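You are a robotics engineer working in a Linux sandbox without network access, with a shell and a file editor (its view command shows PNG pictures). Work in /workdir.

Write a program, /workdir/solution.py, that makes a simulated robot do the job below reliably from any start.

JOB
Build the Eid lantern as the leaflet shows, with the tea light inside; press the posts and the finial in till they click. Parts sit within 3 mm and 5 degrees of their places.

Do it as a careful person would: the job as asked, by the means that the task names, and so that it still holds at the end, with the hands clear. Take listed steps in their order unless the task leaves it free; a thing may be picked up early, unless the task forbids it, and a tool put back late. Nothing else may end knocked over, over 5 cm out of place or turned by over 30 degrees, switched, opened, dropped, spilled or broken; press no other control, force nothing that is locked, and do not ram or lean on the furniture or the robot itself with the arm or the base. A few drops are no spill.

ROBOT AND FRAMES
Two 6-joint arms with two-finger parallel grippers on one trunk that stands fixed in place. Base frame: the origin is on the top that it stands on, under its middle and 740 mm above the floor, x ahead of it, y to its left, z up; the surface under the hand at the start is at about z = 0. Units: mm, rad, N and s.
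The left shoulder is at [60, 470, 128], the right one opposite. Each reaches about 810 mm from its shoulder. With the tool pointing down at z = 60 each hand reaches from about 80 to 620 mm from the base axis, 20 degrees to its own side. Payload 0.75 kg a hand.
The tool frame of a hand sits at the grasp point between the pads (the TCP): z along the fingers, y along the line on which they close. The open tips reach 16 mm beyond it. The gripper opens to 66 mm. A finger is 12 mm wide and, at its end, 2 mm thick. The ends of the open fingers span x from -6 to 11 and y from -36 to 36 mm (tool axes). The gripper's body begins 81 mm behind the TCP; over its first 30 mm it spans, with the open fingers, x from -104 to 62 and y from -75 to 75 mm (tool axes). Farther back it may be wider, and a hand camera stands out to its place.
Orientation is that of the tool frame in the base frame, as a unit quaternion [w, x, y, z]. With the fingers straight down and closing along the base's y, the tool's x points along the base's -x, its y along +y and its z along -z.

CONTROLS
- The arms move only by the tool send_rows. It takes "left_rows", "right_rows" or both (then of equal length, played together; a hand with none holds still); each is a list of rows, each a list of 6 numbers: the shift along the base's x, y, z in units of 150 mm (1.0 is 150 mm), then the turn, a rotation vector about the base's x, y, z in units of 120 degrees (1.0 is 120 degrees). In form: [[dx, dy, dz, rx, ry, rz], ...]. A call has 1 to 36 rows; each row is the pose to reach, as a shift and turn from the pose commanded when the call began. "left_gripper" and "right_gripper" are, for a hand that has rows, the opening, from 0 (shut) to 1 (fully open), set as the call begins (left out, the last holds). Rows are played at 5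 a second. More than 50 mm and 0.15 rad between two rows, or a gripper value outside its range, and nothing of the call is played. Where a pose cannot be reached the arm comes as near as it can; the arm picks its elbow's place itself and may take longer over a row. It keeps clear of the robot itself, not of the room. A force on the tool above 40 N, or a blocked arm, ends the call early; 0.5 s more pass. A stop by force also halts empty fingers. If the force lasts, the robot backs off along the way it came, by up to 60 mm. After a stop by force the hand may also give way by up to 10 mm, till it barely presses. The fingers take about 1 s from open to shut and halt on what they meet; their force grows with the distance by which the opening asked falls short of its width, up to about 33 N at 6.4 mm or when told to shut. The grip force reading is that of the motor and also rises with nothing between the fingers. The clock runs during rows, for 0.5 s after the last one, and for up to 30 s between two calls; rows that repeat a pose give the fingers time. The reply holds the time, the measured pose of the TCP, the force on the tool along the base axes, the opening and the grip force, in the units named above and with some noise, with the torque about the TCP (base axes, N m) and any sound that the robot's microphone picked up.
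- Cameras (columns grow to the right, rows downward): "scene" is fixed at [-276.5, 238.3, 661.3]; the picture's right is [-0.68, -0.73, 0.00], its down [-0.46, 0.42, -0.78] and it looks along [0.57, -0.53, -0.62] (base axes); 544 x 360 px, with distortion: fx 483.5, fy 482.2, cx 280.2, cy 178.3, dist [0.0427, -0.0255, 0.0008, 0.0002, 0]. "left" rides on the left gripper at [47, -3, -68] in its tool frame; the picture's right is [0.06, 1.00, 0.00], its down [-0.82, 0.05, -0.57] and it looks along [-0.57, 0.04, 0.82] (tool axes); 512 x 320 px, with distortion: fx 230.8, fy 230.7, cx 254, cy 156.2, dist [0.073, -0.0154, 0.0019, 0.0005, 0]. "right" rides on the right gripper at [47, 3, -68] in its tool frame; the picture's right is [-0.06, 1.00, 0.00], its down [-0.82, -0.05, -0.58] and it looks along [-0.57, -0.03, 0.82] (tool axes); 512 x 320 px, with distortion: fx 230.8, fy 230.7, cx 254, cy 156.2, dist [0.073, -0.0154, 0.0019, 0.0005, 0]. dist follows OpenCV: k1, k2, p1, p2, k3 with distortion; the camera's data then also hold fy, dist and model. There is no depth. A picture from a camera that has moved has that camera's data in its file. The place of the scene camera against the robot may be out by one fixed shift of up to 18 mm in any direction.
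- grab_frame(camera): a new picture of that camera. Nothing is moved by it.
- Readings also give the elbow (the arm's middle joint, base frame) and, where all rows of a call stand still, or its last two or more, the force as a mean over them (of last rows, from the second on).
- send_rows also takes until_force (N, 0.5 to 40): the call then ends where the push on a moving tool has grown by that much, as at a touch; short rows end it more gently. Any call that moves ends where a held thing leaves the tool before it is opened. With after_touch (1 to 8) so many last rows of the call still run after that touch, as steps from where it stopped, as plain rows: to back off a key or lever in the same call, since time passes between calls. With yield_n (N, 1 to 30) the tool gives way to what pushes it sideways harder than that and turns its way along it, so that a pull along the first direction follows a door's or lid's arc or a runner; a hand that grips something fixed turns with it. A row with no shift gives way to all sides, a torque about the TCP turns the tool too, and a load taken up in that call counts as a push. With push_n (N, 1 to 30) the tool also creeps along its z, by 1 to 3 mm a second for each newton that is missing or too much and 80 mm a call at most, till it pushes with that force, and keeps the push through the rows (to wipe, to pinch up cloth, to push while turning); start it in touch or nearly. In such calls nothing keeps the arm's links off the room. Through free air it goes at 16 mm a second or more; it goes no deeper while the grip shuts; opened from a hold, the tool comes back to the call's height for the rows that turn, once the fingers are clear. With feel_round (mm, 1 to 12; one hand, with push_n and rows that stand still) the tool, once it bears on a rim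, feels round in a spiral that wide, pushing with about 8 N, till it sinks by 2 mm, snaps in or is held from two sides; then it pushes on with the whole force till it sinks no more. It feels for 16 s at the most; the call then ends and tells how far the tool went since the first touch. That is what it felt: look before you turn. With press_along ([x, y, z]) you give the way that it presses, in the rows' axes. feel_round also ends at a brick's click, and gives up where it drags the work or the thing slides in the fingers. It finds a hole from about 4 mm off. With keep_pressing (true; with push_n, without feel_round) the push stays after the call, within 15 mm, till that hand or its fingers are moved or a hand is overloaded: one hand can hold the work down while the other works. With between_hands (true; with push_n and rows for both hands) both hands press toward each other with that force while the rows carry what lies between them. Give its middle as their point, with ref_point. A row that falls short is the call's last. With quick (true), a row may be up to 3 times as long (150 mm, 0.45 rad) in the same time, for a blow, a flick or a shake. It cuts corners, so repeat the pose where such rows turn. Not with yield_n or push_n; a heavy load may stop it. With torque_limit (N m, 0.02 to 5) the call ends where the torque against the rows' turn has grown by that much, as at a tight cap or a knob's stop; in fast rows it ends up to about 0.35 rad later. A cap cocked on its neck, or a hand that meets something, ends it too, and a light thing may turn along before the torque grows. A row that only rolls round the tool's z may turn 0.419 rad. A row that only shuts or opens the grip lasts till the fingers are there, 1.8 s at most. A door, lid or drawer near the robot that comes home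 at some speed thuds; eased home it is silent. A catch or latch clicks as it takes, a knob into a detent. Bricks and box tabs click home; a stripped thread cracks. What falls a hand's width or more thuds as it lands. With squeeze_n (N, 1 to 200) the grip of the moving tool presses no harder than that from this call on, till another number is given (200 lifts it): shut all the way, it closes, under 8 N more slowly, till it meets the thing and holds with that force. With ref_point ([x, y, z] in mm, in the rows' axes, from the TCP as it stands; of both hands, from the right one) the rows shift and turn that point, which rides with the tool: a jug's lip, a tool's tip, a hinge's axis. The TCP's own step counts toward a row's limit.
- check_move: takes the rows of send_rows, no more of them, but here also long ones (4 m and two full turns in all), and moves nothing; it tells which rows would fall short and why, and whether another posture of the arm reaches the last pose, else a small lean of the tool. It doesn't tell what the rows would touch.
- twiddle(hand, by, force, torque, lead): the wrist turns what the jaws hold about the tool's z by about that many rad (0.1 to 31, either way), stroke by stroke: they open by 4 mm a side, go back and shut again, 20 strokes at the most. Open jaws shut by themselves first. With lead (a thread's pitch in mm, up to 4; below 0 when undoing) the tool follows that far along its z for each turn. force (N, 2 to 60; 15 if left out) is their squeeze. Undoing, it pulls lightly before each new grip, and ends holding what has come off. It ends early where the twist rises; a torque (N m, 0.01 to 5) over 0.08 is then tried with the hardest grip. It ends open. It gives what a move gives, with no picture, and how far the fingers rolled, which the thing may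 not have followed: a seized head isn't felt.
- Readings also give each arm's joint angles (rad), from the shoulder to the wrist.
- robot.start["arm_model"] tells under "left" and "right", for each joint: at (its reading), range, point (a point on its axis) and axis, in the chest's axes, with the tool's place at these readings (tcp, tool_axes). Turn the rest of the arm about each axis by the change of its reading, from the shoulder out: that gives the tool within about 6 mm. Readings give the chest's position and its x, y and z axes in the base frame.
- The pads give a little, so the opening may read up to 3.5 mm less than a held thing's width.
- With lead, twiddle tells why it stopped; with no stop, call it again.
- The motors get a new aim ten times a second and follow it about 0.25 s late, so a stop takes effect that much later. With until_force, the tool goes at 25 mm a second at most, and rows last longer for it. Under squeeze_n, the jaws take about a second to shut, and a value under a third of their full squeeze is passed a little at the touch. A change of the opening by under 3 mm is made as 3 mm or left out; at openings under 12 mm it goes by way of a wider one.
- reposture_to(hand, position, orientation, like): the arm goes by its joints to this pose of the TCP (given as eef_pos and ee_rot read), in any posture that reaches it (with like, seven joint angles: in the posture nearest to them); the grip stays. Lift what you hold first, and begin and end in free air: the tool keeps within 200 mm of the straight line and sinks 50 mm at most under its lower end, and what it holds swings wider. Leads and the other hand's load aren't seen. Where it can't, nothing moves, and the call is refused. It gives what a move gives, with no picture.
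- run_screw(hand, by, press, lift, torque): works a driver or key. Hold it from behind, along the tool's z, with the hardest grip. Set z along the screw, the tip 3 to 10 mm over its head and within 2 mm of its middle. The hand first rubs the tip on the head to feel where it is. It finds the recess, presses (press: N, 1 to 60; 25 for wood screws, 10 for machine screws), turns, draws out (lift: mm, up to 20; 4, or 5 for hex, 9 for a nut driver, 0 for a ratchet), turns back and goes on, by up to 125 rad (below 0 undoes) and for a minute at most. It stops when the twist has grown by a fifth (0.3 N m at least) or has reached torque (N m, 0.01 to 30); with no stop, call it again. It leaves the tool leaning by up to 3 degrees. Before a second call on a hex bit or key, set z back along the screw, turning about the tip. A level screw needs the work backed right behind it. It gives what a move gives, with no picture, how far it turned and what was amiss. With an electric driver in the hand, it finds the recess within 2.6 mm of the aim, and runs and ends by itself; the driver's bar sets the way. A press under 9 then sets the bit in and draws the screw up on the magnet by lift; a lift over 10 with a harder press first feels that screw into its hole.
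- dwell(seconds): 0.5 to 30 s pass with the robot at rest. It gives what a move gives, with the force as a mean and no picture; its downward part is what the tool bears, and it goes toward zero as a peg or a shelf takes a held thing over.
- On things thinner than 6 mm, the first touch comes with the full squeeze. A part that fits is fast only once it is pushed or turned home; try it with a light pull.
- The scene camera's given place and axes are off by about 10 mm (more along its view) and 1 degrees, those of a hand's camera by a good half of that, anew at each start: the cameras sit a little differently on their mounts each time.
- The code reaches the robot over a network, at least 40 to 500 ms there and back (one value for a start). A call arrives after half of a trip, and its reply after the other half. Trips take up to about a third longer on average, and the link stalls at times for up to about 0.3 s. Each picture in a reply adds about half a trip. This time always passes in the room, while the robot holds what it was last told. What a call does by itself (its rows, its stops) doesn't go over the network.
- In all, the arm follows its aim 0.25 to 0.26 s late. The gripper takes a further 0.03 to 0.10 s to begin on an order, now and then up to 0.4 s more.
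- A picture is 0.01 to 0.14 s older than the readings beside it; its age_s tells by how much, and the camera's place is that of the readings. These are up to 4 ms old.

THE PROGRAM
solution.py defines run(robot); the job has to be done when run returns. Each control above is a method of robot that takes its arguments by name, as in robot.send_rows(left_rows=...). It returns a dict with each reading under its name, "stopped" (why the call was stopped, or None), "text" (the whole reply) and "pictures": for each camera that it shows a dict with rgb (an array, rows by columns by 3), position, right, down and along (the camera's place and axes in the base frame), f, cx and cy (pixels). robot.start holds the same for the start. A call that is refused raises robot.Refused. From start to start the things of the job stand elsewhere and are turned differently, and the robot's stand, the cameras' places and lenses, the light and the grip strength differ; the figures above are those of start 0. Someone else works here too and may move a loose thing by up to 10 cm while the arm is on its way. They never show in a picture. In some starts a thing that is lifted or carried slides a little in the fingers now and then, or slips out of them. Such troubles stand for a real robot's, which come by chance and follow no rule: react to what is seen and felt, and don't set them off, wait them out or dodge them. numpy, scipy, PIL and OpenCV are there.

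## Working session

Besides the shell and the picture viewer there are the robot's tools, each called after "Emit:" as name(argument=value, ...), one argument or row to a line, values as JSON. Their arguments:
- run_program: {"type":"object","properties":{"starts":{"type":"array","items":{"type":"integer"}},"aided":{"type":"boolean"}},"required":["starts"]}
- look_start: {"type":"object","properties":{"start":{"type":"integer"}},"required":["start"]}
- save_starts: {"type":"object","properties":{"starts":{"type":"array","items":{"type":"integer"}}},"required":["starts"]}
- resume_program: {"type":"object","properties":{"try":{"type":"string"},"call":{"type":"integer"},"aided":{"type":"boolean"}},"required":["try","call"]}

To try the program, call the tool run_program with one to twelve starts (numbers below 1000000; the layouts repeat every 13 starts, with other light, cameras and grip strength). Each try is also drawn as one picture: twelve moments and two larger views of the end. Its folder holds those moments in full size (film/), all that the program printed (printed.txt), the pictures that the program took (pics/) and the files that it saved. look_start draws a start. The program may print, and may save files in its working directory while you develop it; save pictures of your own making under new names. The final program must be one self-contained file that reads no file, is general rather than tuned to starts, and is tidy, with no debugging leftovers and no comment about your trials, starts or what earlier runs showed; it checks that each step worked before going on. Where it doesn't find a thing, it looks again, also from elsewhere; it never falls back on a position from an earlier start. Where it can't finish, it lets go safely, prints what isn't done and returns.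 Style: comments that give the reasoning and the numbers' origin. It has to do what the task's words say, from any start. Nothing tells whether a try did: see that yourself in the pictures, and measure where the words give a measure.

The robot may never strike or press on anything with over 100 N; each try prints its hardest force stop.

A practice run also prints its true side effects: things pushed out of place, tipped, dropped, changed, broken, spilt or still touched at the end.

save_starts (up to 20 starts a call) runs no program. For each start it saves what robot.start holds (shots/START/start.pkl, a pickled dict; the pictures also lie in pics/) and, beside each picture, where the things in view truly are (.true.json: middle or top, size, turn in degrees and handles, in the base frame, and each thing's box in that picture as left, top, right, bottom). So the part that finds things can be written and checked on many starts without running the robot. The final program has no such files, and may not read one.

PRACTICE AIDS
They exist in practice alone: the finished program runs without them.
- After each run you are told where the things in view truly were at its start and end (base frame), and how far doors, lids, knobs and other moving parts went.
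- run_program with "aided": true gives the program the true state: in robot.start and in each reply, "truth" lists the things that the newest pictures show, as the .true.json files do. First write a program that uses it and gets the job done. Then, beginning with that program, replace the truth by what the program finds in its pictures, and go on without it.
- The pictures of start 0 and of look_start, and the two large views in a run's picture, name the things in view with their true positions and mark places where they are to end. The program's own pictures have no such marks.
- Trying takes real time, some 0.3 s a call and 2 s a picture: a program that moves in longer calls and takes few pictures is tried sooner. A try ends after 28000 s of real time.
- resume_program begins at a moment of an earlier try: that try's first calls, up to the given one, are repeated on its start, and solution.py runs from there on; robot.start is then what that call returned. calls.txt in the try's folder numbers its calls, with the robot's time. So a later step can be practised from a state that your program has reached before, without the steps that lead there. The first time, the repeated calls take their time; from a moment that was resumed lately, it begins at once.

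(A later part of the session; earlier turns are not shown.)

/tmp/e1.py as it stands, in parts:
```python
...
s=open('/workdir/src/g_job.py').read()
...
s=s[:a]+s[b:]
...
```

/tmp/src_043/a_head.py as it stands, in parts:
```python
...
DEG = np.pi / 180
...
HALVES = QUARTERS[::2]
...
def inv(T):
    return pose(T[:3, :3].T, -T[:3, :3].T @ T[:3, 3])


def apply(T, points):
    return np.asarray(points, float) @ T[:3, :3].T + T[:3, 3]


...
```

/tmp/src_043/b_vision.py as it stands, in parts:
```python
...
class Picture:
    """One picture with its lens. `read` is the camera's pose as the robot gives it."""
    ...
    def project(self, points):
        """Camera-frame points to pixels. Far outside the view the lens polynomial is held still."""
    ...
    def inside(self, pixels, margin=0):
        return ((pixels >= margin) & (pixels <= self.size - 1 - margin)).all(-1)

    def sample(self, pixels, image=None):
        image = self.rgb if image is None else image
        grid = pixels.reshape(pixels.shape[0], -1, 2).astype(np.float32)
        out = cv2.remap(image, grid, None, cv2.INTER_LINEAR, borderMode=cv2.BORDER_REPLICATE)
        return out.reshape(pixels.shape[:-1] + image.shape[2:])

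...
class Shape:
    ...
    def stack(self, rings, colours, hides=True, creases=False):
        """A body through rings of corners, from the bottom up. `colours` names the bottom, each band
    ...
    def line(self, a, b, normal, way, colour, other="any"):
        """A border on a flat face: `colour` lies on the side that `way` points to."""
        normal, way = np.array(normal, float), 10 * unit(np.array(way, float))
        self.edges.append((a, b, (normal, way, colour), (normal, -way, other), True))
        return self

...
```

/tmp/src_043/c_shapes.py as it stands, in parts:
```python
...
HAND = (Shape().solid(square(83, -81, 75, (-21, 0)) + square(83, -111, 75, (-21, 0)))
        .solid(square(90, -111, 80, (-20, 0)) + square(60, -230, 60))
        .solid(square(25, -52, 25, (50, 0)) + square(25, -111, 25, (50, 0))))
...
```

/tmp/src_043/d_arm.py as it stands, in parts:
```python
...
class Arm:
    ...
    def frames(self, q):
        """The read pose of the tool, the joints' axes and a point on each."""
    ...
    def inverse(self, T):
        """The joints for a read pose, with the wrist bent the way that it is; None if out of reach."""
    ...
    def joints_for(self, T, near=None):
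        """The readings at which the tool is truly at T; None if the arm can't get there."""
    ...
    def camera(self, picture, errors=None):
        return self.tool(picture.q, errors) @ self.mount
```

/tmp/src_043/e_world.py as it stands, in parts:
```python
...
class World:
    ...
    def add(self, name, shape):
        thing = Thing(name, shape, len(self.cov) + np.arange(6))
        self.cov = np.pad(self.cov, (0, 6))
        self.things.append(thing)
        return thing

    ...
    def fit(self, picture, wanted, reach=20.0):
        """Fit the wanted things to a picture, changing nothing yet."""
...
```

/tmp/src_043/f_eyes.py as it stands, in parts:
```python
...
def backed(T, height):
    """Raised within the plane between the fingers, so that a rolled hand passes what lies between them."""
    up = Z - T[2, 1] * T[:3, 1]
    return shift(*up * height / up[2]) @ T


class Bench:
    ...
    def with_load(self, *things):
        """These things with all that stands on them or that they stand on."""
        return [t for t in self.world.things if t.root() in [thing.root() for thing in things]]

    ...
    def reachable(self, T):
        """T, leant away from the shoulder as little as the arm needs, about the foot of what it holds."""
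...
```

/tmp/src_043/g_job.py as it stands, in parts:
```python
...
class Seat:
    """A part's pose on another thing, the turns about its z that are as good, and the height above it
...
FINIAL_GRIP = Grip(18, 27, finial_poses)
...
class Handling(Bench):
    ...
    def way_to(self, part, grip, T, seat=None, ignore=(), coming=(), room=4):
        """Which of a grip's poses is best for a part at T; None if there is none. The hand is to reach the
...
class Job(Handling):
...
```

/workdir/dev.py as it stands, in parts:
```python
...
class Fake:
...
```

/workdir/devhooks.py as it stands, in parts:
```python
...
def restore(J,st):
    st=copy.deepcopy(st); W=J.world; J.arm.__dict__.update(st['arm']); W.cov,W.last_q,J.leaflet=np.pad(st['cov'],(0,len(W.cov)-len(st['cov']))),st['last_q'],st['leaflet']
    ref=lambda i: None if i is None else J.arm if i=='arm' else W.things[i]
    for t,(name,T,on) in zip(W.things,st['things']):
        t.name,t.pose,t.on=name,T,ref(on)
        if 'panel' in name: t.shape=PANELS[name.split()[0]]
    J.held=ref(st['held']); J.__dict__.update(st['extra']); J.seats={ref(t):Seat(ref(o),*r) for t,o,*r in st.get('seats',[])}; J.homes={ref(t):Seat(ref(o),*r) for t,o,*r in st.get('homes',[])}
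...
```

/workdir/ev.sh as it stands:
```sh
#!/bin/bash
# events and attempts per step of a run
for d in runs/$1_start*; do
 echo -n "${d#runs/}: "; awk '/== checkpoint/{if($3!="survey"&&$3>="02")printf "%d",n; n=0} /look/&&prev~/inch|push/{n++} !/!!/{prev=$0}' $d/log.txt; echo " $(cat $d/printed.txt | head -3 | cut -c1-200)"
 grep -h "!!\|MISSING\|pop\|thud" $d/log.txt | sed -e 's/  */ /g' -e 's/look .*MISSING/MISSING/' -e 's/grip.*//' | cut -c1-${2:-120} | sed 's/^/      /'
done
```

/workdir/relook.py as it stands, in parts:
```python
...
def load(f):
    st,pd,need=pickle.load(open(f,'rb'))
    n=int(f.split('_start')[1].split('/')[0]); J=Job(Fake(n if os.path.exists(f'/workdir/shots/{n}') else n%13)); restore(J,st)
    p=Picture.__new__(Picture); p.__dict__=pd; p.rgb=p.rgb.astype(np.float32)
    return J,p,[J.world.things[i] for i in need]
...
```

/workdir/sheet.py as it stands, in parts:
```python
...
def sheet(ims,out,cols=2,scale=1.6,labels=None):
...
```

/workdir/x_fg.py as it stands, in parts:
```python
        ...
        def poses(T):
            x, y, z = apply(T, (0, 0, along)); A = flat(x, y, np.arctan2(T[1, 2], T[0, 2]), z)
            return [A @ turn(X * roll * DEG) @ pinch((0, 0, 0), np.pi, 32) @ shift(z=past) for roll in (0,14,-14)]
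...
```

```bash
cd /workdir && ./ev.sh 044 150
```

```text
044_start43: 11111111111 The lantern is built.
       20 37.6 !! LOST finial held [ -71.07 -283.78 21.3 ] [ 83.97 -42.16 -33. ] o0.0 stopped in row 4 (right hand): the held thing left the tool; the comma
       22 !! SEARCH finial
      193 !! SLIDE purple panel [ 5.28 -0.38 3.97 0.22 4.19 0.18]
      344 !! SLIDE roof [ 0.17 0.03 1.33 -0.58 -0.07 -3.9 ]
       !! Trouble the arm was stopped on its way (stopped in row 16 (right hand): the arm was blocked; the commanded pose is now the measured one)
       !! SHOVE finial [ 255. -575. 9.4]
      !! MOVED crescent finial [ 260. -584. 8.] -> [ 335. -562. 8.] yaw 13.0 tilt 103
      372 !! SEARCH finial
       !! Trouble the hand cannot reach [ 279. -209. 202.]
044_start44: 11111111111 The lantern is built.
      248 366.9 !! LOST green panel held [-27.71 180.63 86.96] [0.38 0.77 4.3 ] o0.0 stopped in row 3 (right hand): the held thing left the tool; the comman
      !! MOVED crescent finial [ 93. -329. 9.] -> [ 113. -270. 9.] yaw 128.0 tilt 92
      !! MOVED crescent finial [ 113. -270. 9.] -> [ 122. -251. 9.] yaw 150.0 tilt 89
      353 MISSING ['finial', 'finial'] -> tool [ 86.2 -326.4 75.8]
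      353 MISSING ['finial', 'finial'] -> tool [ 86.2 -326.4 75.8]
      353 !! SEARCH finial
      !! MOVED crescent finial [ 122. -251. 9.] -> [ 114. -246. 9.] yaw 148.0 tilt 92
      !! MOVED crescent finial [ 114. -246. 9.] -> [ 121. -251. 9.] yaw 148.0 tilt 92
       !! Trouble the hand finds no way to take the finial
       !! SHOVE finial [ 107.34 -259.45 9.26]
      !! MOVED crescent finial [ 121. -251. 9.] -> [ 102. -218. 9.] yaw -158.0 tilt 91
      364 !! SEARCH finial
044_start45: 11111111111 The lantern is built.
       25 !! SLIDE finial [ 0.71 -1.33 -2.96 0.63 -3.1 -2.27]
       83 !! SLIDE post [-0.3 0.22 0.01 -0.17 -0.17 -0.06]
044_start46: 11111111111 The lantern is built.
      !! MOVED crescent finial [ 233. -281. 9.] -> [ 193. -214. 9.] yaw -173.0 tilt 92
       32 MISSING ['finial', 'finial'] -> tool [ 232.2 -281.1 75. ]
       32 MISSING ['finial', 'finial'] -> tool [ 232.2 -281.1 75. ]
       32 !! SEARCH finial
       44 !! SLIDE finial [-1.16 -0.13 0.43 0.15 0.62 -1.13]
044_start47: 11111111111 The lantern is built.
       44 !! SLIDE finial [ 0.42 0.1 0.31 0.86 3.17 -0.6 ]
044_start48: 11111111111 The lantern is built.
      333 !! SLIDE finial [ 0.43 -0.36 -0.39 -1.33 0.4 1.19]
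044_start49: 11111111111 The lantern is built.
      134 !! SLIDE tea light [-0.21 0.04 0.04 -0.13 -3.17 0.43]
044_start50: 11111111111 The lantern is built.
       24 !! SLIDE tea light [ 0.33 -0.03 -0.36 0.11 -0.3 0.3 ]
       43 !! SLIDE finial [-0.91 -0.28 0.76 -0.62 -4.43 -0.3 ]
      173 !! SLIDE tea light [-0.1 -0.07 0.15 0.3 0.33 0.09]
      175 !! SLIDE tea light [-0.35 -0.04 0.28 0.1 -3.49 -0.36]
044_start51: 11111111121 The lantern is built.
       24 !! SLIDE finial [-2.68 -0.18 2.1 -0. -1.44 0.57]
      157 !! SLIDE tea light [ 0.04 -0.04 -0.36 0.09 -2.67 -0.93]
      185 !! SLIDE purple panel [ 1.83 0.05 0.13 -0. 1.15 -0.03]
      198 !! SLIDE purple panel [ 2.88 0.12 3.19 -0.11 2.24 -0.13]
      293 !! SLIDE green panel [ 0.23 0.14 -0.08 -0.05 0.07 -0.07]
      348 !! SLIDE roof [-0.18 -0.15 0.06 0.28 0.02 4.23]
      379 !! SLIDE finial [ 0.59 -0.19 -0.55 0.21 0.57 1.13]
044_start52: 11111111111 The lantern is built.
044_start53: 11111111111 The lantern is built.
044_start54: 11111111111 The lantern is built.
       12 !! SEARCH finial
      190 !! SLIDE purple panel [ 2.26 0.06 0.85 0.01 1.52 -0.02]
      288 MISSING ['rack'] -> tool [431.3 31.8 154.8]
      288 MISSING ['rack'] -> tool [431.4 31.8 154.7]
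      288 !! SEARCH rack
      293 MISSING ['rack'] -> tool [432.7 34.7 156. ]
      293 MISSING ['rack'] -> tool [432.7 34.6 155.9]
      293 !! SEARCH rack
      298 MISSING ['rack'] -> tool [432.6 34.3 155.6]
      298 MISSING ['rack'] -> tool [432.6 34.3 155.5]
      298 !! SEARCH rack
      303 MISSING ['rack'] -> tool [432.4 33.8 156.6]
      303 MISSING ['rack'] -> tool [432.4 33.7 156.5]
      303 !! SEARCH rack
       !! Trouble the green panel could not be 
      308 MISSING ['rack'] -> tool [432.1 34.2 158.8]
      308 MISSING ['rack'] -> tool [432.2 34.2 158.7]
      308 !! SEARCH rack
      313 MISSING ['rack'] -> tool [432.1 33.4 161.1]
      313 MISSING ['rack'] -> tool [432.1 33.3 161. ]
      313 !! SEARCH rack
      318 MISSING ['rack'] -> tool [432.8 33.4 160.5]
      318 MISSING ['rack'] -> tool [432.9 33.3 160.4]
      318 !! SEARCH rack
      323 MISSING ['rack'] -> tool [432.3 33.1 155.7]
      323 MISSING ['rack'] -> tool [432.3 33. 155.5]
      323 !! SEARCH rack
       !! Trouble the green panel could not be 
      402 601.4 !! LOST finial held [-149.4 -81.59 29.53] [91.92 9.83 -0.16] o0.0 stopped in row 6 (right hand): the held thing left the tool; the commanded
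      404 !! SEARCH finial
      407 MISSING ['finial', 'finial'] -> tool [ 160.6 -254.4 78.7]
      407 MISSING ['finial', 'finial'] -> tool [ 160.6 -254.4 78.7]
      407 !! SEARCH finial
      419 627.6 !! LOST finial held [-139.85 -86.12 76.47] [ 96.43 -20.62 -24.45] o0.0 stopped in row 11 (right hand): the held thing left the tool; the com
      421 !! SEARCH finial
      434 653.8 !! LOST finial held [-141.6 -84.16 214.67] [ 90.31 -35.37 -30.66] o0.0 stopped in row 8 (right hand): the held thing left the tool; the comm
      436 !! SEARCH finial
      449 677.2 !! LOST finial held [-107.66 -30.94 147.75] [83.98 40.66 22.7 ] o0.0 stopped in row 6 (right hand): the held thing left the tool; the comman
      451 !! SEARCH finial
      478 MISSING ['finial', 'finial'] -> tool [ 142.1 -207.5 77.2]
      478 MISSING ['finial', 'finial'] -> tool [ 142.1 -207.5 77.2]
      478 !! SEARCH finial
       !! Trouble the hand finds no way to take the finial
       !! SHOVE finial [ 174.12 -227.61 11.4 ]
      !! MOVED crescent finial [ 173. -217. 9.] -> [ 128. -146. 8.] yaw 171.0 tilt 102
      490 !! SEARCH finial
      506 !! SLIDE finial [ 0.24 -1.14 0.38 0.4 0.84 2.17]
      517 !! SLIDE finial [-0.16 0.71 -1.83 -1.89 -2.12 -0.61]
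      537 MISSING ['finial'] -> tool [ 236. -196.7 252.7]
      537 MISSING ['finial'] -> tool [ 236. -196.7 252.7]
```

```bash
cd /workdir && awk '$1>=283 && $1<=335 || /Trouble/' runs/044_start54/log.txt | cut -c1-190 | head -70
```

```text
283  387.2 grip     held [-42.2    1.    19.51] [-0.42  0.1  -0.02] F [0.8 1.  0. ] o15.9  
284  389.0 rise     tool [ 290.3 -222.4  154.1] F [ 0.1  0.2 -1.1] o15.9  
285  390.4 travel   tool [ 358.3 -236.9  150.5] F [-2.  -2.1 -0.4] o15.9  
286   look base 0.70/27 post 0.99/86 post 0.95/58 post 0.11/9 post 0.98/57 purple 0.92/12 green  0.69/35 purple 0.98/51 tea li 0.54/84 s2.2   -> tool [ 358.3 -236.8  150.4]
287  393.9 travel   tool [431.2  31.3 154.9] F [-4.4 -4.4 -0.7] o19.8  
288   look green  0.97/40 s0.4 MISSING ['rack']  -> tool [431.3  31.8 154.8]
288   look green  0.97/40 s0.1 MISSING ['rack']  -> tool [431.4  31.8 154.7]
288   !! SEARCH rack
289  396.4 rise     tool [429.7  31.  236. ] F [ 2.3  0.3 -0.5] o19.8  
290  400.1 travel   tool [ 289.3 -102.7  261. ] F [ 1.7  2.4 -0.1] o65.7  
292  407.3 travel   tool [432.4  34.2 156.1] F [-4.3 -4.4 -1.4] o20.1  
293   look green  0.97/38 s0.7 MISSING ['rack']  -> tool [432.7  34.7 156. ]
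293   look green  0.97/38 s0.1 MISSING ['rack']  -> tool [432.7  34.6 155.9]
293   !! SEARCH rack
294  409.9 rise     tool [430.5  32.2 238.2] F [-0.8  0.4 -2.4] o20.1  
295  413.5 travel   tool [ 292.4 -102.3  258.3] F [2.6 3.  1.7] o66.0  
297  420.6 travel   tool [432.3  33.7 155.8] F [-4.9 -4.8 -0.9] o20.7  
298   look green  0.95/40 s0.7 MISSING ['rack']  -> tool [432.6  34.3 155.6]
298   look green  0.95/40 s0.2 MISSING ['rack']  -> tool [432.6  34.3 155.5]
298   !! SEARCH rack
299  423.1 rise     tool [431.4  35.3 235.2] F [ 0.8  1.3 -0.6] o20.7  
300  426.8 travel   tool [ 290.5 -101.3  259.1] F [2.5 5.1 2. ] o65.4  
302  433.3 travel   tool [432.1  33.5 156.9] F [-4.3 -4.1 -0.4] o20.1  
303   look green  0.97/38 s0.6 MISSING ['rack']  -> tool [432.4  33.8 156.6]
303   look green  0.97/38 s0.1 MISSING ['rack']  -> tool [432.4  33.7 156.5]
303   !! SEARCH rack
304  435.8 rise     tool [431.2  33.1 237.9] F [1.9 1.7 0.5] o20.1  
305  439.5 travel   tool [ 288.7 -100.9  259.9] F [1.9 3.  0.8] o66.0  
   !! Trouble the green panel could not be gripped
307  447.3 travel   tool [431.8  33.7 158.7] F [-4.5 -4.2 -0.1] o20.4  
308   look green  1.00/38 s0.5 MISSING ['rack']  -> tool [432.1  34.2 158.8]
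308   look green  1.00/38 s0.1 MISSING ['rack']  -> tool [432.2  34.2 158.7]
308   !! SEARCH rack
309  449.8 rise     tool [431.5  34.2 237.4] F [3.4 2.3 0. ] o20.4  
310  453.4 travel   tool [292.2 -99.6 258.3] F [2.2 2.9 2.2] o66.0  
312  459.7 travel   tool [431.8  33.1 161.1] F [-2.4 -2.9 -0.4] o19.8  
313   look green  1.00/36 s0.5 MISSING ['rack']  -> tool [432.1  33.4 161.1]
313   look green  1.00/36 s0.1 MISSING ['rack']  -> tool [432.1  33.3 161. ]
313   !! SEARCH rack
314  462.1 rise     tool [430.8  34.2 242.2] F [2.9 3.2 0.9] o19.8  
315  465.7 travel   tool [ 290.4 -100.6  260.7] F [3.2 5.  2. ] o66.0  
317  472.8 travel   tool [432.6  33.4 160.4] F [-1.4 -1.6  0. ] o20.4  
318   look green  1.00/38 s0.5 MISSING ['rack']  -> tool [432.8  33.4 160.5]
318   look green  1.00/37 s0.2 MISSING ['rack']  -> tool [432.9  33.3 160.4]
318   !! SEARCH rack
319  475.1 rise     tool [433.   32.4 237.3] F [-1.  -0.3 -1.4] o20.4  
320  478.8 travel   tool [290.7 -97.9 259.2] F [2.1 3.5 1.7] o65.7  
322  485.5 travel   tool [432.   32.7 155.8] F [-4.5 -3.8 -0.7] o20.4  
323   look green  1.00/38 s0.5 MISSING ['rack']  -> tool [432.3  33.1 155.7]
323   look green  1.00/38 s0.2 MISSING ['rack']  -> tool [432.3  33.  155.5]
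323   !! SEARCH rack
324  488.2 rise     tool [432.7  35.1 240.5] F [2.2 1.9 0.3] o20.4  
325  491.8 travel   tool [289.8 -98.4 263.2] F [2.6 4.3 1.9] o66.0  
   !! Trouble the green panel could not be gripped
327  498.2 travel   tool [431.3  33.8 156.4] F [-4.5 -2.7 -2.4] o20.4  
328   look rack 0.79/14 green  1.00/40 s1.3   -> tool [432.   34.3 154.8]
329  499.7 straight tool [430.5  31.9 117. ] F [-4.1 -4.  -0.3] o20.4  
330   look rack 0.99/201 green  0.96/54 s3.8   -> tool [430.4  32.5 116.5]
331  500.9 straight tool [432.5  32.6 102. ] F [-1.3 -1.7  0.7] o20.4  
332  501.9 inch     tool [433.8  32.7 100.2] F [0.1 0.7 1.4] o20.4  
333  502.9 inch     tool [434.5  31.4  96.3] F [-0.1 -0.3 -0.2] o20.4  
334  504.6 grip     tool [434.   30.2  93.1] F [-3.4 -2.9 -0. ] o0.9  
335  506.4 straight held [ 59.95 267.55  30.19] [ 1.27  2.28 32.5 ] F [ 5.   5.2 -0.1] o0.9  
   !! Trouble the hand finds no way to take the finial
```

```bash
cd /workdir && ls runs/044_start54 | grep -E "fit_(28[0-9]|29[0-9]|32[0-9])"; cat relook.py; cat sheet.py
```

```text
fit_286.jpg
fit_288.jpg
fit_293.jpg
fit_298.jpg
fit_323.jpg
fit_328.jpg
from dev import *
import os
_c=os.getcwd(); os.chdir('/workdir/tmp'); exec(open('/workdir/devhooks.py').read().split("@hook(Arm,'send')")[0]); 
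_h=open('/workdir/devhooks.py').read(); exec(_h[_h.index('def overlay'):_h.index("@hook(World,'fit')")]); os.chdir(_c)
def load(f):
    st,pd,need=pickle.load(open(f,'rb'))
    n=int(f.split('_start')[1].split('/')[0]); J=Job(Fake(n if os.path.exists(f'/workdir/shots/{n}') else n%13)); restore(J,st)
    p=Picture.__new__(Picture); p.__dict__=pd; p.rgb=p.rgb.astype(np.float32)
    return J,p,[J.world.things[i] for i in need]
if __name__=='__main__':
    ims=[]; x0,y0,x1,y1,sc=map(int,sys.argv[1].split(','))
    for f in sys.argv[2:]:
        J,p,need=load(f); fit=J.world.fit(p,J.with_load(*need))
        print(f[-7:-4],' '.join('%s %.2f/%d'%(t.name[:6],fit.shares[t],fit.counts[t]) for t in fit.shares if fit.counts[t]),'s%.1f'%fit.surprise)
        ims.append(overlay(fit,p,sc)[y0*sc:y1*sc,x0*sc:x1*sc])
    sheet(ims,'/workdir/tmp/s.png',min(len(ims),max(1,1600//((x1-x0)*sc))),1)
import cv2,glob,numpy as np,sys
def sheet(ims,out,cols=2,scale=1.6,labels=None):
    o=[]
    for k,im in enumerate(ims):
        im=cv2.resize(im,None,fx=scale,fy=scale,interpolation=cv2.INTER_CUBIC)
        if labels: cv2.putText(im,str(labels[k]),(5,18),cv2.FONT_HERSHEY_SIMPLEX,0.6,(0,255,255),2)
        o.append(im)
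    H=max(i.shape[0] for i in o); W=max(i.shape[1] for i in o)
    o=[np.pad(i,((0,H-i.shape[0]),(0,W-i.shape[1]),(0,0))) for i in o]
    while len(o)%cols: o.append(np.zeros_like(o[0]))
    cv2.imwrite(out,np.vstack([np.hstack(o[i:i+cols]) for i in range(0,len(o),cols)]))
if __name__=='__main__':
    out=sys.argv[1]; cols=int(sys.argv[2]); sc=float(sys.argv[3]); fs=sys.argv[4:]
    sheet([cv2.imread(f) for f in fs],out,cols,sc,[f.split('/')[-1][:-4] for f in fs])
```

```bash
cd /workdir && python3 sheet.py tmp/s.png 2 0.8 runs/044_start54/fit_288.jpg runs/044_start54/fit_328.jpg && python3 - <<'E'
from relook import *
for n in (288,293,323,328):
    J,p,need=load(f'runs/044_start54/look_{n}.pkl'); fit=J.world.fit(p,J.with_load(*need))
    print(n,' '.join('%s %.2f/%d'%(t.name[:6],fit.shares[t],fit.counts[t]) for t in fit.shares if fit.counts[t]),'s%.1f'%fit.surprise)
E
```

```text
288 green  0.97/40 s0.4
293 green  0.97/38 s0.7
323 green  1.00/38 s0.5
328 rack 0.79/14 green  1.00/40 s1.3
```

View /workdir/tmp/s.png

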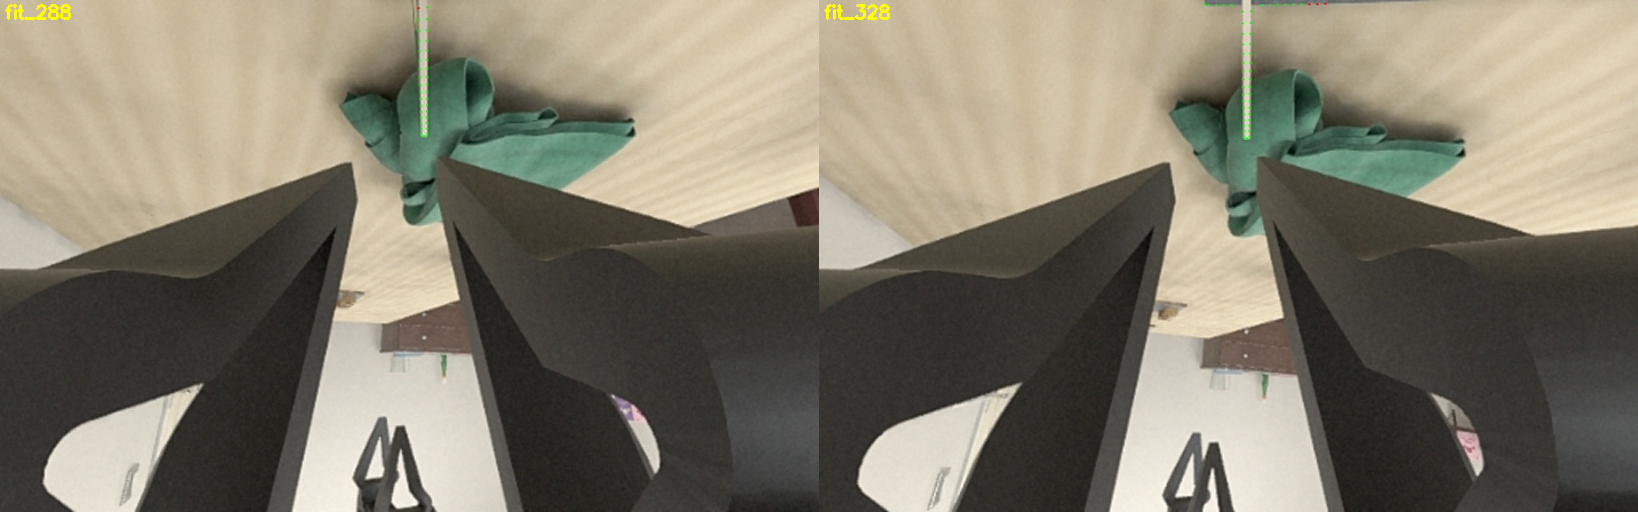

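```bash
cd /workdir && awk '/checkpoint 11/{f=1} f' runs/044_start43/log.txt | cut -c1-200 | head -64
```

```text
== checkpoint 11 call 361 t 487.7
362  492.3 travel   tool [ 265.6 -574.2   80.9] F [-1.1  0.2 -0.9] o27.0 stopped in row 16 (right hand): the arm was blocked; the commanded pose is now the measured one the right forearm leant on some
   !! Trouble the arm was stopped on its way (stopped in row 16 (right hand): the arm was blocked; the commanded pose is now the measured one)
   !! SHOVE finial [ 255.  -575.     9.4]
363  499.2 travel   tool [ 236.2 -599.    56.9] F [ 1.  -2.   0.1] o0.0  stops so far: 1
364   look finial 0.72/87 s0.9   -> tool [ 235.9 -599.    57.2]
365  500.6 straight tool [ 234.4 -598.9   26.7] F [0.7 0.4 0.7] o0.0  stops so far: 1
366  501.6 inch     tool [ 233.2 -598.1   23.5] F [ 0.6 -0.4  1.7] o0.0  stops so far: 1
367  502.5 inch     tool [ 231.4 -596.5   19.6] F [0.7 0.  1.3] o0.0  stops so far: 1
368  503.6 inch     tool [ 232.2 -597.1   16.3] F [0.6 0.  0.4] o0.0  stops so far: 1
369  504.5 inch     tool [ 232.  -597.2   14.6] F [ 0.5 -0.5  1.5] o0.0  stops so far: 1
!! MOVED crescent finial [ 260. -584.    8.] -> [ 335. -562.    8.] yaw 13.0 tilt 103
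370  507.7 straight tool [ 322.5 -575.8   19.1] F [-1.8  0.3  0.5] o0.0  stops so far: 1
371  509.6 rise     tool [ 325.9 -577.5   67.7] F [ 0.3 -0.3 -1.1] o0.0  stops so far: 1
372   !! SEARCH finial
   found finial [ 327.02 -552.73    7.26   92.06   -1.51   16.32]
   shoved to [ 327.02 -552.73    7.26]
374  516.9 travel   tool [ 328.7 -566.3   74.3] F [-2.2  0.9  0.1] o27.0  stops so far: 1
375   look finial 0.68/73 s2.2   -> tool [ 328.4 -564.9   74.8]
376  518.3 straight tool [ 328.8 -565.8   35.1] F [ 0.6 -0.4  1.5] o27.0  stops so far: 1
377   look finial 0.59/130 s3.1   -> tool [ 328.4 -565.3   35.5]
378  519.5 straight tool [ 329.  -565.6   21.7] F [-2.1  0.9  0. ] o27.0  stops so far: 1
379  520.5 inch     tool [ 329.9 -565.8   18. ] F [-3.2  1.4  0.6] o27.0  stops so far: 1
380  521.4 inch     tool [ 330.5 -566.1   16.5] F [-1.8  0.5  0.7] o27.0  stops so far: 1
381  522.4 inch     tool [ 331.3 -566.2   15.6] F [-0.7  0.   0.3] o27.0  stops so far: 1
382  524.2 grip     tool [ 332.2 -566.    15.4] F [-1.2  0.3  1.7] o16.5  stops so far: 1
383  526.0 straight held [  70.37 -343.98   27.16] [94.12  1.05 19.77] F [ 0.5 -0.3 -1.8] o16.5  stops so far: 1
384  533.0 travel   held [  2.28  -0.26 202.74] [-0.08 -0.05  0.04] F [-2.7 -1.2 -1.8] o16.2  stops so far: 1
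385   look roof 0.94/138 finial 0.84/111 s5.7  grip [ 0.14  0.04 -2.84 -3.07 -6.6   2.45] -> held [  5.28   0.67 205.8 ] [ 6.23 -1.88 -3.75]
   !! Trouble the hand cannot reach [ 279. -209.  202.]
386  541.1 travel   held [  71.07 -344.61   32.9 ] [93.99  0.64 19.98] F [-0.2 -0.1  0.1] o16.2  stops so far: 1
387   look finial 0.81/112 s1.4  grip [-0.02 -0.   -0.21 -0.65 -0.49  0.18] -> held [  71.08 -344.69   33.22] [94.41  1.24 19.46]
388  542.7 straight held [  71.18 -343.68   15.02] [94.14  0.52 19.72] F [1.3 0.  0. ] o16.2  stops so far: 1
389  543.7 inch     held [  69.79 -343.78   12.72] [93.99  0.38 19.85] F [0.7 0.9 0.8] o16.5  stops so far: 1
390  544.6 inch     held [  70.84 -343.83    9.37] [94.08  0.1  19.62] F [-0.3 -1.2  0.4] o16.5  stops so far: 1
391  545.6 inch     held [  70.77 -343.73    9.15] [93.98 -0.03 19.6 ] F [-1.7 -2.8  9.6] o16.5  stops so far: 1
392  546.8 relax    held [  70.78 -343.7     9.26] [94.06 -0.1  19.65] F [-1.6  0.5  4.5] o16.5  stops so far: 1
393  548.1 grip     held [  73.39 -343.31    9.92] [94.14 -0.69 19.94] F [2.1 0.8 2.6] o27.0  stops so far: 1
394  549.9 rise     tool [ 332.3 -565.5   60.9] F [ 0.7  0.5 -1.6] o27.3  stops so far: 1
395  551.2 travel   tool [ 329.7 -565.8   75.9] F [-1.6  1.6  0. ] o27.3  stops so far: 1
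396   look finial 0.86/90 s2.7   -> tool [ 329.4 -567.2   75.7]
397  552.5 straight tool [ 330.7 -565.    35.8] F [-0.1 -0.4  0.6] o27.3  stops so far: 1
398   look finial 0.76/119 s2.5   -> tool [ 330.5 -565.3   35.9]
399  553.7 straight tool [ 330.7 -565.6   22.8] F [ 0.6 -0.6  1. ] o27.3  stops so far: 1
400  554.7 inch     tool [ 331.3 -564.9   19.7] F [0.  0.  1.8] o27.3  stops so far: 1
401  555.7 inch     tool [ 330.2 -564.5   17. ] F [ 0.5 -0.9  0.8] o27.3  stops so far: 1
402  557.5 grip     tool [ 330.1 -564.4   16.5] F [ 0.5 -0.6  3.2] o16.5  stops so far: 1
403  559.2 straight held [  69.36 -343.13   28.72] [90.7   5.69 15.25] F [-0.5  0.8 -2.1] o16.5  stops so far: 1
404  568.9 travel   held [  1.13   0.22 203.2 ] [  0.58   0.19 -29.71] F [0.4 0.5 1.2] o16.5  stops so far: 1
405   look roof 0.93/153 finial 0.72/113 s2.2  grip [ 1.26 -0.   -0.91  0.46  0.85 -0.54] -> held [  2.17  -0.95 203.72] [ -0.03   0.93 -29.23]
406  571.2 straight held [  0.16   1.14 190.17] [  1.     0.16 -29.59] F [-0.3 -0.1  0.2] o16.5  stops so far: 1
407   look roof 0.95/194 finial 0.57/113 s2.7  grip [ 0.09 -0.02 -0.12  0.03 -0.04  0.01] -> held [ -0.14   1.12 189.76] [  1.14   0.21 -29.59]
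408  572.8 inch     held [  1.05   0.66 186.63] [  1.2    0.29 -29.29] F [ 0.8 -0.2  0.6] o16.5  stops so far: 1
409  573.8 inch     held [  1.19   0.65 184.5 ] [  1.19  -0.13 -29.3 ] F [-0.9  0.6  0.8] o16.5  stops so far: 1
410  574.8 inch     held [  1.36  -0.75 181.72] [  1.04  -0.08 -29.44] F [-0.1  0.8  0.7] o16.5  stops so far: 1
411  575.8 inch     held [  1.18  -0.55 179.84] [  0.89  -0.19 -29.63] F [1.  0.5 1.6] o16.5  stops so far: 1
412  576.7 inch     held [  1.18  -0.33 177.63] [  0.89  -0.19 -29.61] F [-0.8  0.6  1.1] o16.5  stops so far: 1
413  577.7 inch     held [  1.08  -0.16 175.64] [  0.85  -0.14 -29.78] F [0.1 0.7 2. ] o16.5  stops so far: 1
414  579.1 push     held [  1.07  -0.18 175.14] [  0.85  -0.04 -29.83] F [-0.5 -0.3  6.2] o16.5  stops so far: 1
415   look roof 0.95/260 finial 0.65/113 s1.2  grip [-0.15 -0.06  0.12 -0.09 -0.23  0.12] -> held [  0.67   0.33 174.62] [  1.04  -0.18 -29.66]
416  581.1 relax    held [  0.92   0.13 175.02] [  0.92  -0.04 -29.67] F [ 0.3 -0.1  3.4] o16.5  stops so far: 1
417  582.6 grip     held [  0.49   0.35 174.02] [  1.28  -0.25 -29.58] F [-0.1  0.1  0.4] o36.3  stops so far: 1
418  584.4 rise     tool [ 263.1 -201.9  228.9] F [ 0.1  0.1 -2.1] o36.3  stops so far: 1
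419  587.9 travel   tool [ 176.4 -200.7  252.7] F [0.8 2.1 1.7] o36.3  stops so far: 1
```

```bash
cd /workdir && sed -n '/^362/p' runs/044_start43/log.txt | cut -c180-500; grep -n "^ *36[123]\b" runs/044_start43/calls.txt | cut -c1-400; ls runs/044_start43 | head -30 | tr '\n' ' '; ls runs/044_start43/film; grep -il "leant\|blocked" runs/*/log.txt
```

```text
forearm leant on something, up to 21 N stops so far: 1 stopped in row 16 (right hand): the arm was blocked; the commanded pose is now the measured one
361:361 487.8 s grab_frame
362:362 492.3 s send_rows
363:363 499.2 s send_rows
calls.txt cp_00.pkl cp_01.pkl cp_02.pkl cp_03.pkl cp_04.pkl cp_05.pkl cp_06.pkl cp_07.pkl cp_08.pkl cp_09.pkl cp_10.pkl cp_11.pkl cp_12.pkl cp_survey.pkl film film.png fit_012.jpg fit_014.jpg fit_016.jpg fit_025.jpg fit_027.jpg fit_034.jpg fit_045.jpg fit_047.jpg fit_055.jpg fit_057.jpg fit_070.jpg fit_076.jpg fit_078.jpg 00_0s.png
01_36s.png
02_67s.png
03_92s.png
04_115s.png
05_148s.png
06_201s.png
07_256s.png
08_318s.png
09_393s.png
10_517s.png
11_612s.png
runs/044_start43/log.txt
```

View /workdir/runs/044_start43/film.png

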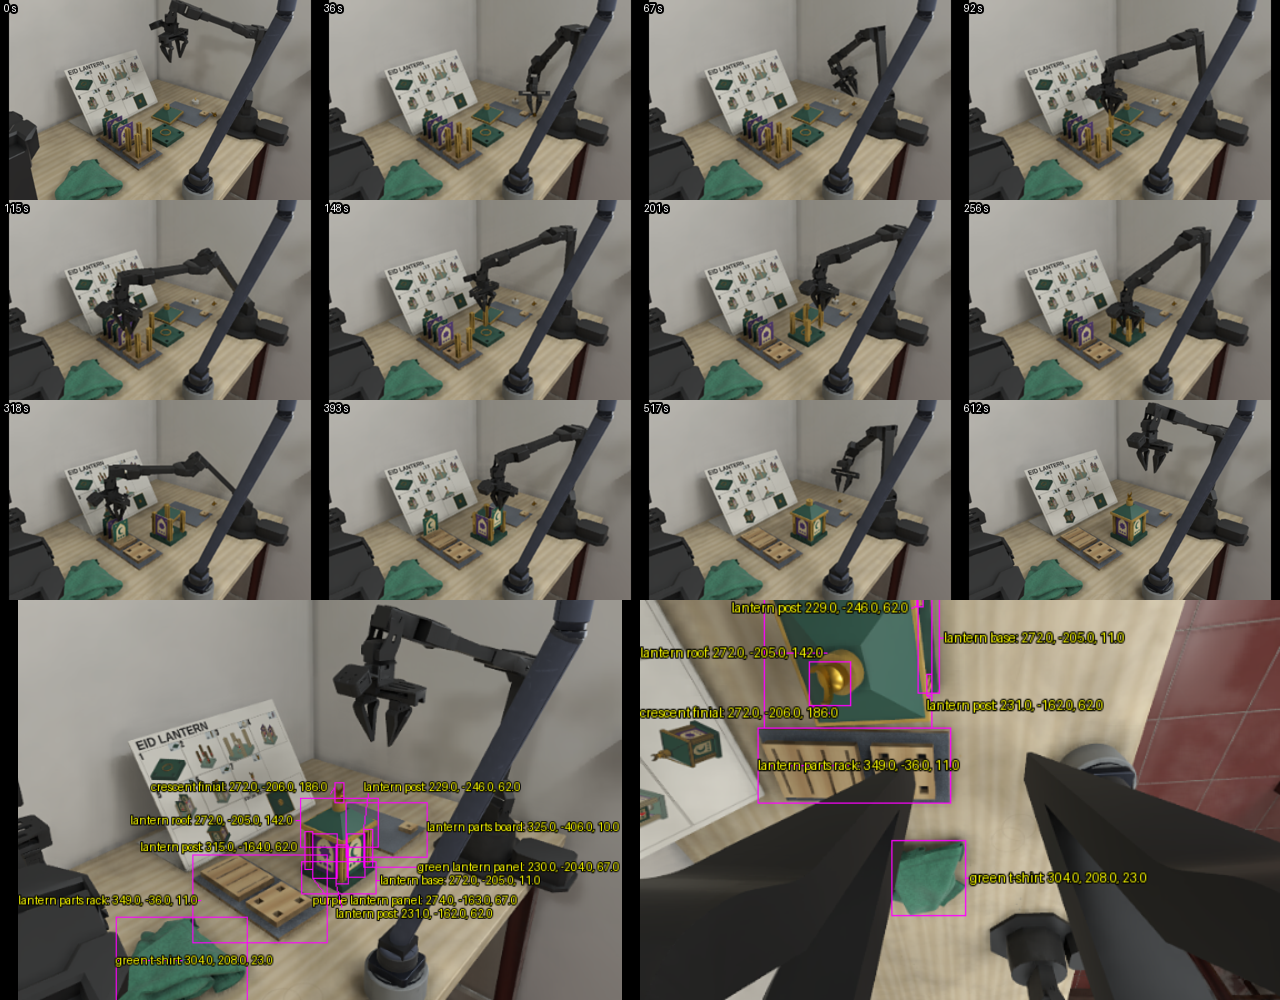

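```bash
cd /workdir && cat dev.py | head -40; cat > t_wall.py <<'E'
from relook import *
J=Job(Fake(43%13)); restore(J,pickle.load(open('runs/044_start43/cp_11.pkl','rb')))
f=J.finial; seat=J.seats[f]
roughly = Seat(seat.on, seat.pose, np.add.outer(HALVES, np.arange(-30, 31, 15) * DEG).ravel(), seat.rim)
k=J.way_to(f,FINIAL_GRIP,f.pose,roughly)
T=J.reachable(backed(FINIAL_GRIP.poses(f.pose)[k],60)); q=J.arm.joints_for(T)
print(k,T.round(2),q); R,axes,pts=J.arm.frames(q); print(pts.round()); print(apply(T,HAND.corners).min(0))
E
python3 t_wall.py; python3 - <<'E'
import json
d=json.load(open('/workdir/shots/4/pics/000_scene.true.json')) if __import__('os').path.exists('/workdir/shots/4/pics/000_scene.true.json') else None
print(str(d)[:300])
E
ls shots | tr '\n' ' '; ls shots/4 shots/4/pics
```

```text
import glob, pickle, sys, json
for f in sorted(glob.glob('/workdir/src/*.py')):
    exec(compile(open(f).read(), f, 'exec'))
np.set_printoptions(precision=2, suppress=True, linewidth=200)
from sheet import sheet
def qmat(q): return Rotation.from_quat([q[1],q[2],q[3],q[0]]).as_matrix()
def draw(fit, pic, scale=3, crop=None, gamma=0.75):
    im=(255*np.clip(pic.rgb/255,0,1)**gamma).astype(np.uint8)[:,:,::-1]
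    im=cv2.resize(im,None,fx=scale,fy=scale,interpolation=cv2.INTER_CUBIC)
    for i,m in fit.marks.items():
        if m.picture is not pic or not len(m.points): continue
        T=fit.items[i][2]
        g,w=m.choose(T,1.5); uv=pic.project(apply(T,m.points))
        for p,ww in zip(uv,w):
            c=tuple(int(v) for v in ((p+0.5)*scale-0.5)*16)
            cv2.circle(im,c,16,(0,255,0) if ww>0.15 else (0,0,255),-1,cv2.LINE_AA,4)
    if crop is not None:
        x0,y0,x1,y1=[int(c*scale) for c in crop]; im=im[y0:y1,x0:x1]
    return im
def resid(fit):
    out=[]
    for i,m in fit.marks.items():
        T=fit.items[i][2]; g,w=m.choose(T,1.5); r=g; k=w>0.15
        out.append(r[k])
    r=np.concatenate(out); return float(np.sqrt(np.mean(r**2))) if len(r) else 0
class Fake:
    def __init__(s,n): s.start=pickle.load(open(f'/workdir/shots/{n}/start.pkl','rb'))
def survey_data(n):
    f=sorted(glob.glob(f'/workdir/runs/01[23]_start{n}/out.pkl'))[-1]
    return pickle.load(open(f,'rb'))
def setup(n,D=None):
    D=survey_data(n) if D is None else D
    R=Arm(Fake(n),'right')
    R.gains=table_gains([d['data']['rgb'] for d in D[:5]])
    P=[]
    for d in D:
        class G:
            def grab_frame(s,camera): return {'pictures':{'right':d['data']}}
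        R.robot=G(); R.read=d['read']; R.q=d['q']; R.opening=d['opening']
        P.append(R.look())
0 [[   0.03   -1.     -0.02  255.38]
 [  -0.85   -0.03    0.53 -587.61]
 [  -0.53    0.     -0.85   77.91]
 [   0.      0.      0.      1.  ]] [-0.85 -0.01  2.21  0.39  1.38 -2.6 ]
[[  60. -470.  128.]
 [  60. -470.  128.]
 [  98. -513.  428.]
 [ 258. -696.  252.]
 [ 258. -696.  252.]
 [ 258. -696.  252.]]
[ 174.37 -762.12   82.26]
{'time_s': 0.0, 'things': [{'name': 'lantern base', 'centre': [281.0, -191.0, 11.0], 'size': [114.0, 114.0, 22.0], 'yaw': 177.0, 'tilt': 0, 'foot_top_z': [0.0, 22.0], 'box': [243, 173, 300, 230]}, {'name': 'green lantern panel', 'centre': [462.0, -46.0, 57.0], 'size': [75.0, 2.0, 97.0], 'yaw': -96.0
0 1 10 11 12 13 14 15 16 17 18 19 2 3 4 5 6 7 8 9 shots/4:
pics
start.pkl

shots/4/pics:
000_left.json
000_left.png
000_left.true.json
000_right.json
000_right.png
000_right.true.json
000_scene.json
000_scene.png
000_scene.true.json
```

View /workdir/runs/044_start43/film/10_517s.png

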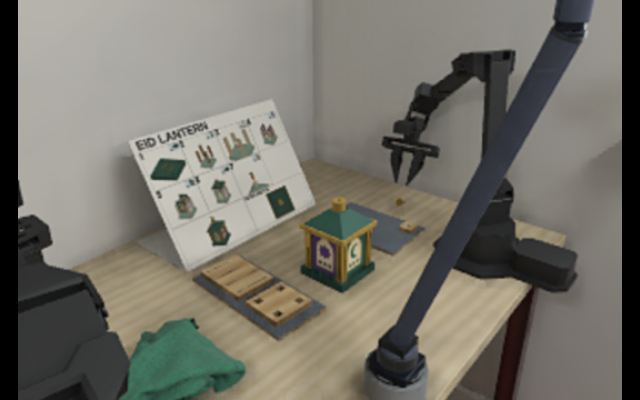

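```bash
cd /workdir && cat > t_wall2.py <<'E'
from dev import *
ims=[]
for n in (0,1,2,4,7,9):
    st=Fake(n).start; p=Picture(st['pictures']['scene']); C=inv(p.read)
    xs,ys=np.arange(-100,900,2.5),np.arange(200,-900,-2.5)
    g=np.stack(np.meshgrid(xs,ys),-1); px=p.project(apply(C,np.dstack([g,np.zeros(g.shape[:2])])))
    im=(p.sample(px)*p.inside(px)[...,None]).clip(0,255).astype(np.uint8)[:,:,::-1].copy()
    for y in (-600,-700,-800): cv2.line(im,(0,int((200-y)/2.5)),(60,int((200-y)/2.5)),(0,0,255),1); cv2.line(im,(240,int((200-y)/2.5)),(400,int((200-y)/2.5)),(0,0,255),1)
    for x in (700,800): cv2.line(im,(int((x+100)/2.5),0),(int((x+100)/2.5),440),(0,0,255),1)
    ims.append(im)
sheet(ims,'tmp/s.png',3,1.2)
E
python3 t_wall2.py
```

```text
(no output)
```

View /workdir/tmp/s.png

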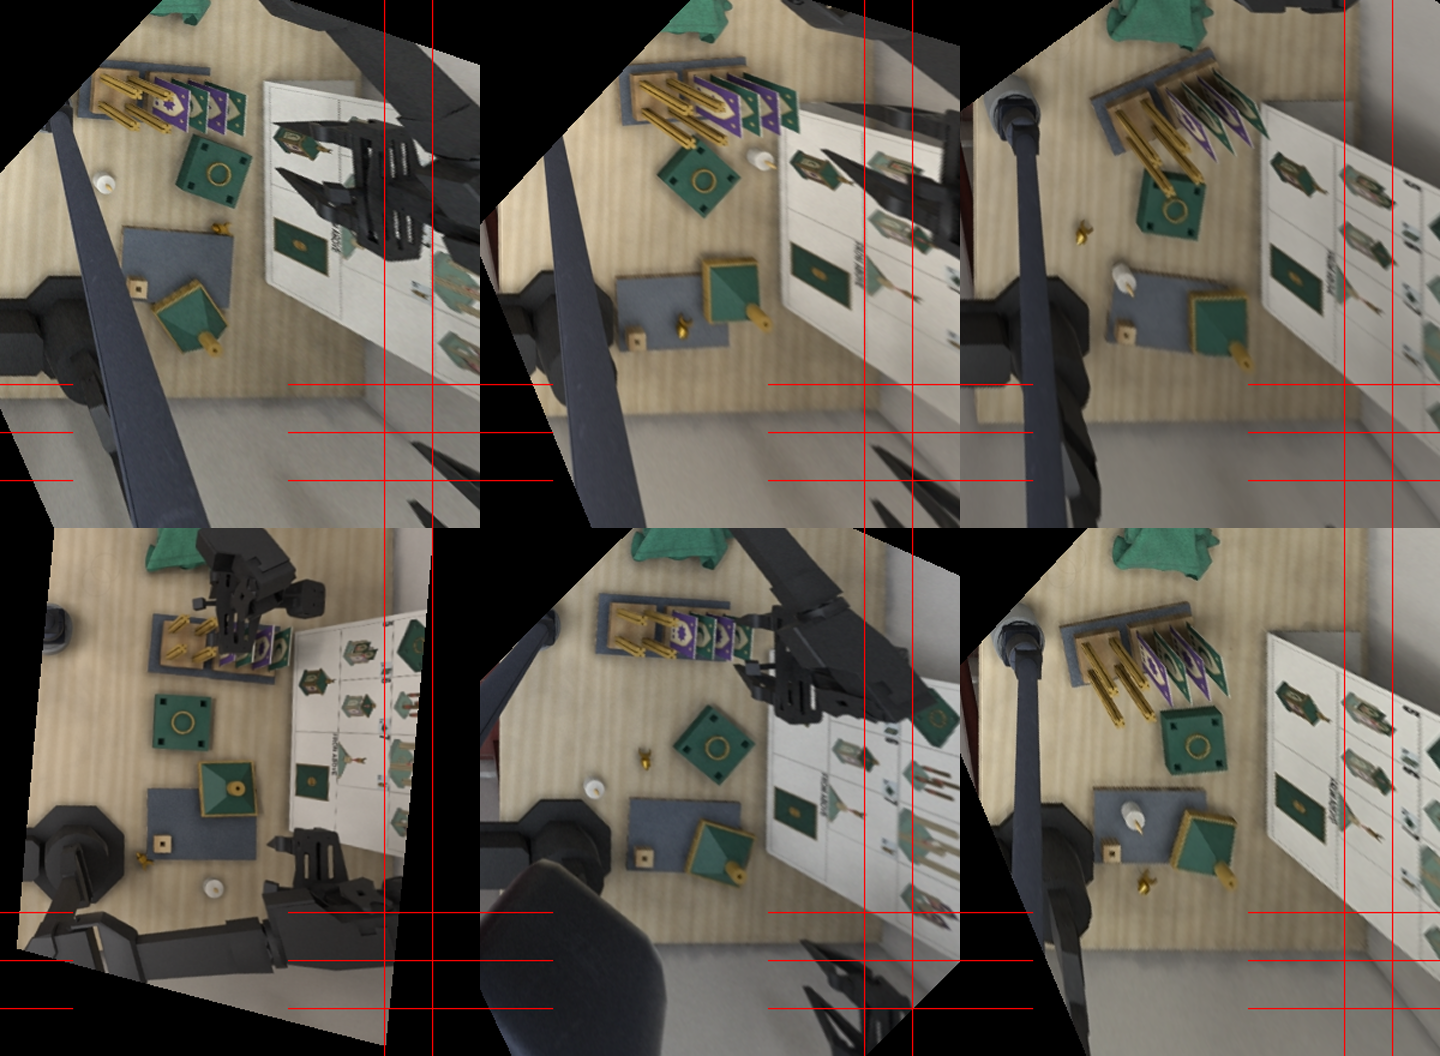

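```bash
cd /workdir && cat t_find.py; sed -n 40,80p dev.py; ls runs/044_start43/pics | head -8
```

```text
from relook import *
import glob,time
# re-run find for the finial on saved far pictures
def pic_from(J,f):
    d=json.load(open(f[:-4]+'.json')); d['rgb']=cv2.imread(f)[:,:,::-1]
    p=Picture(d,J.arm.gains); p.q=J.arm.inverse(p.read@inv(J.arm.nominal_mount)); p.opening=66.; return p
for look,pics in (('look_358',['399_right']),('look_358',['401_right']),('look_358',['399_right','401_right']),('look_385',['427_right']),('look_385',['443_right']),('look_341',['383_right'])):
    J,p,need=load('runs/036_start22/%s.pkl'%look); J.held=None
    P=[pic_from(J,'runs/036_start22/pics/%s.png'%n) for n in pics]
    fits=[]; old=J.world.fit
    def fit(*a,**k):
        f=old(*a,**k); fits.append((round(f.shares[J.finial],2),f.counts[J.finial],round(f.quality[0],2))); return f
    J.world.fit=fit; t=time.time()
    ok=J.find(J.finial,P); T=J.finial.pose
    print(pics,ok,None if T is None else (apply(T,(0,0,15)),'axis',T[:3,2],'crescent',T[:3,0]),[tuple(map(float,f)) for f in fits if f[1]][:10],round(time.time()-t,1))
        P.append(R.look())
    R.mount,share=find_mount(P[:2],R.nominal_mount)
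    tr={}
    for d in D:
        for t in d['truth']: tr[(t['name'],tuple(t['centre']))]=t
    return R,P,list(tr.values()),share
def tpose(tr,name): 
    t=[t for t in tr if name in t['name']][0]; return t
000_left.json
000_left.png
000_right.json
000_right.png
000_scene.json
000_scene.png
004_right.json
004_right.png
```

```bash
cd /workdir && cat > t_wall3.py <<'E'
from relook import *
def pic_from(J,f):
    d=json.load(open(f[:-4]+'.json')); d['rgb']=cv2.imread(f)[:,:,::-1]
    p=Picture(d,J.arm.gains); p.q=J.arm.inverse(p.read@inv(J.arm.nominal_mount)); p.opening=66.; return p
def surveyed(d):
    n=int(d.split('start')[1]); J=Job(Fake(n%13)); restore(J,pickle.load(open(d+'/cp_survey.pkl','rb')))
    return J,[pic_from(J,f) for f in sorted(glob.glob(d+'/pics/*_right.png'))[1:6]]
if __name__=='__main__':
    ims=[]
    for d in sorted(glob.glob('runs/044_start*')):
        J,P=surveyed(d); p=P[0]; C=inv(J.arm.camera(p))
        xs,ys=np.arange(0,750,2.),np.arange(-450,-900,-2.)
        g=np.stack(np.meshgrid(xs,ys),-1); px=p.project(apply(C,np.dstack([g,np.zeros(g.shape[:2])])))
        im=(p.sample(px)*p.inside(px)[...,None]).clip(0,255).astype(np.uint8)[:,:,::-1].copy()
        for y in (-600,-650,-700,-750): cv2.line(im,(0,int((-450-y)/2)),(30,int((-450-y)/2)),(0,0,255),1); cv2.line(im,(320,int((-450-y)/2)),(400,int((-450-y)/2)),(0,0,255),1)
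        ims.append(im)
    sheet(ims,'tmp/s.png',4,1.0,[int(d.split('start')[1])%13 for d in sorted(glob.glob('runs/044_start*'))])
E
python3 t_wall3.py
```

```text
(no output)
```

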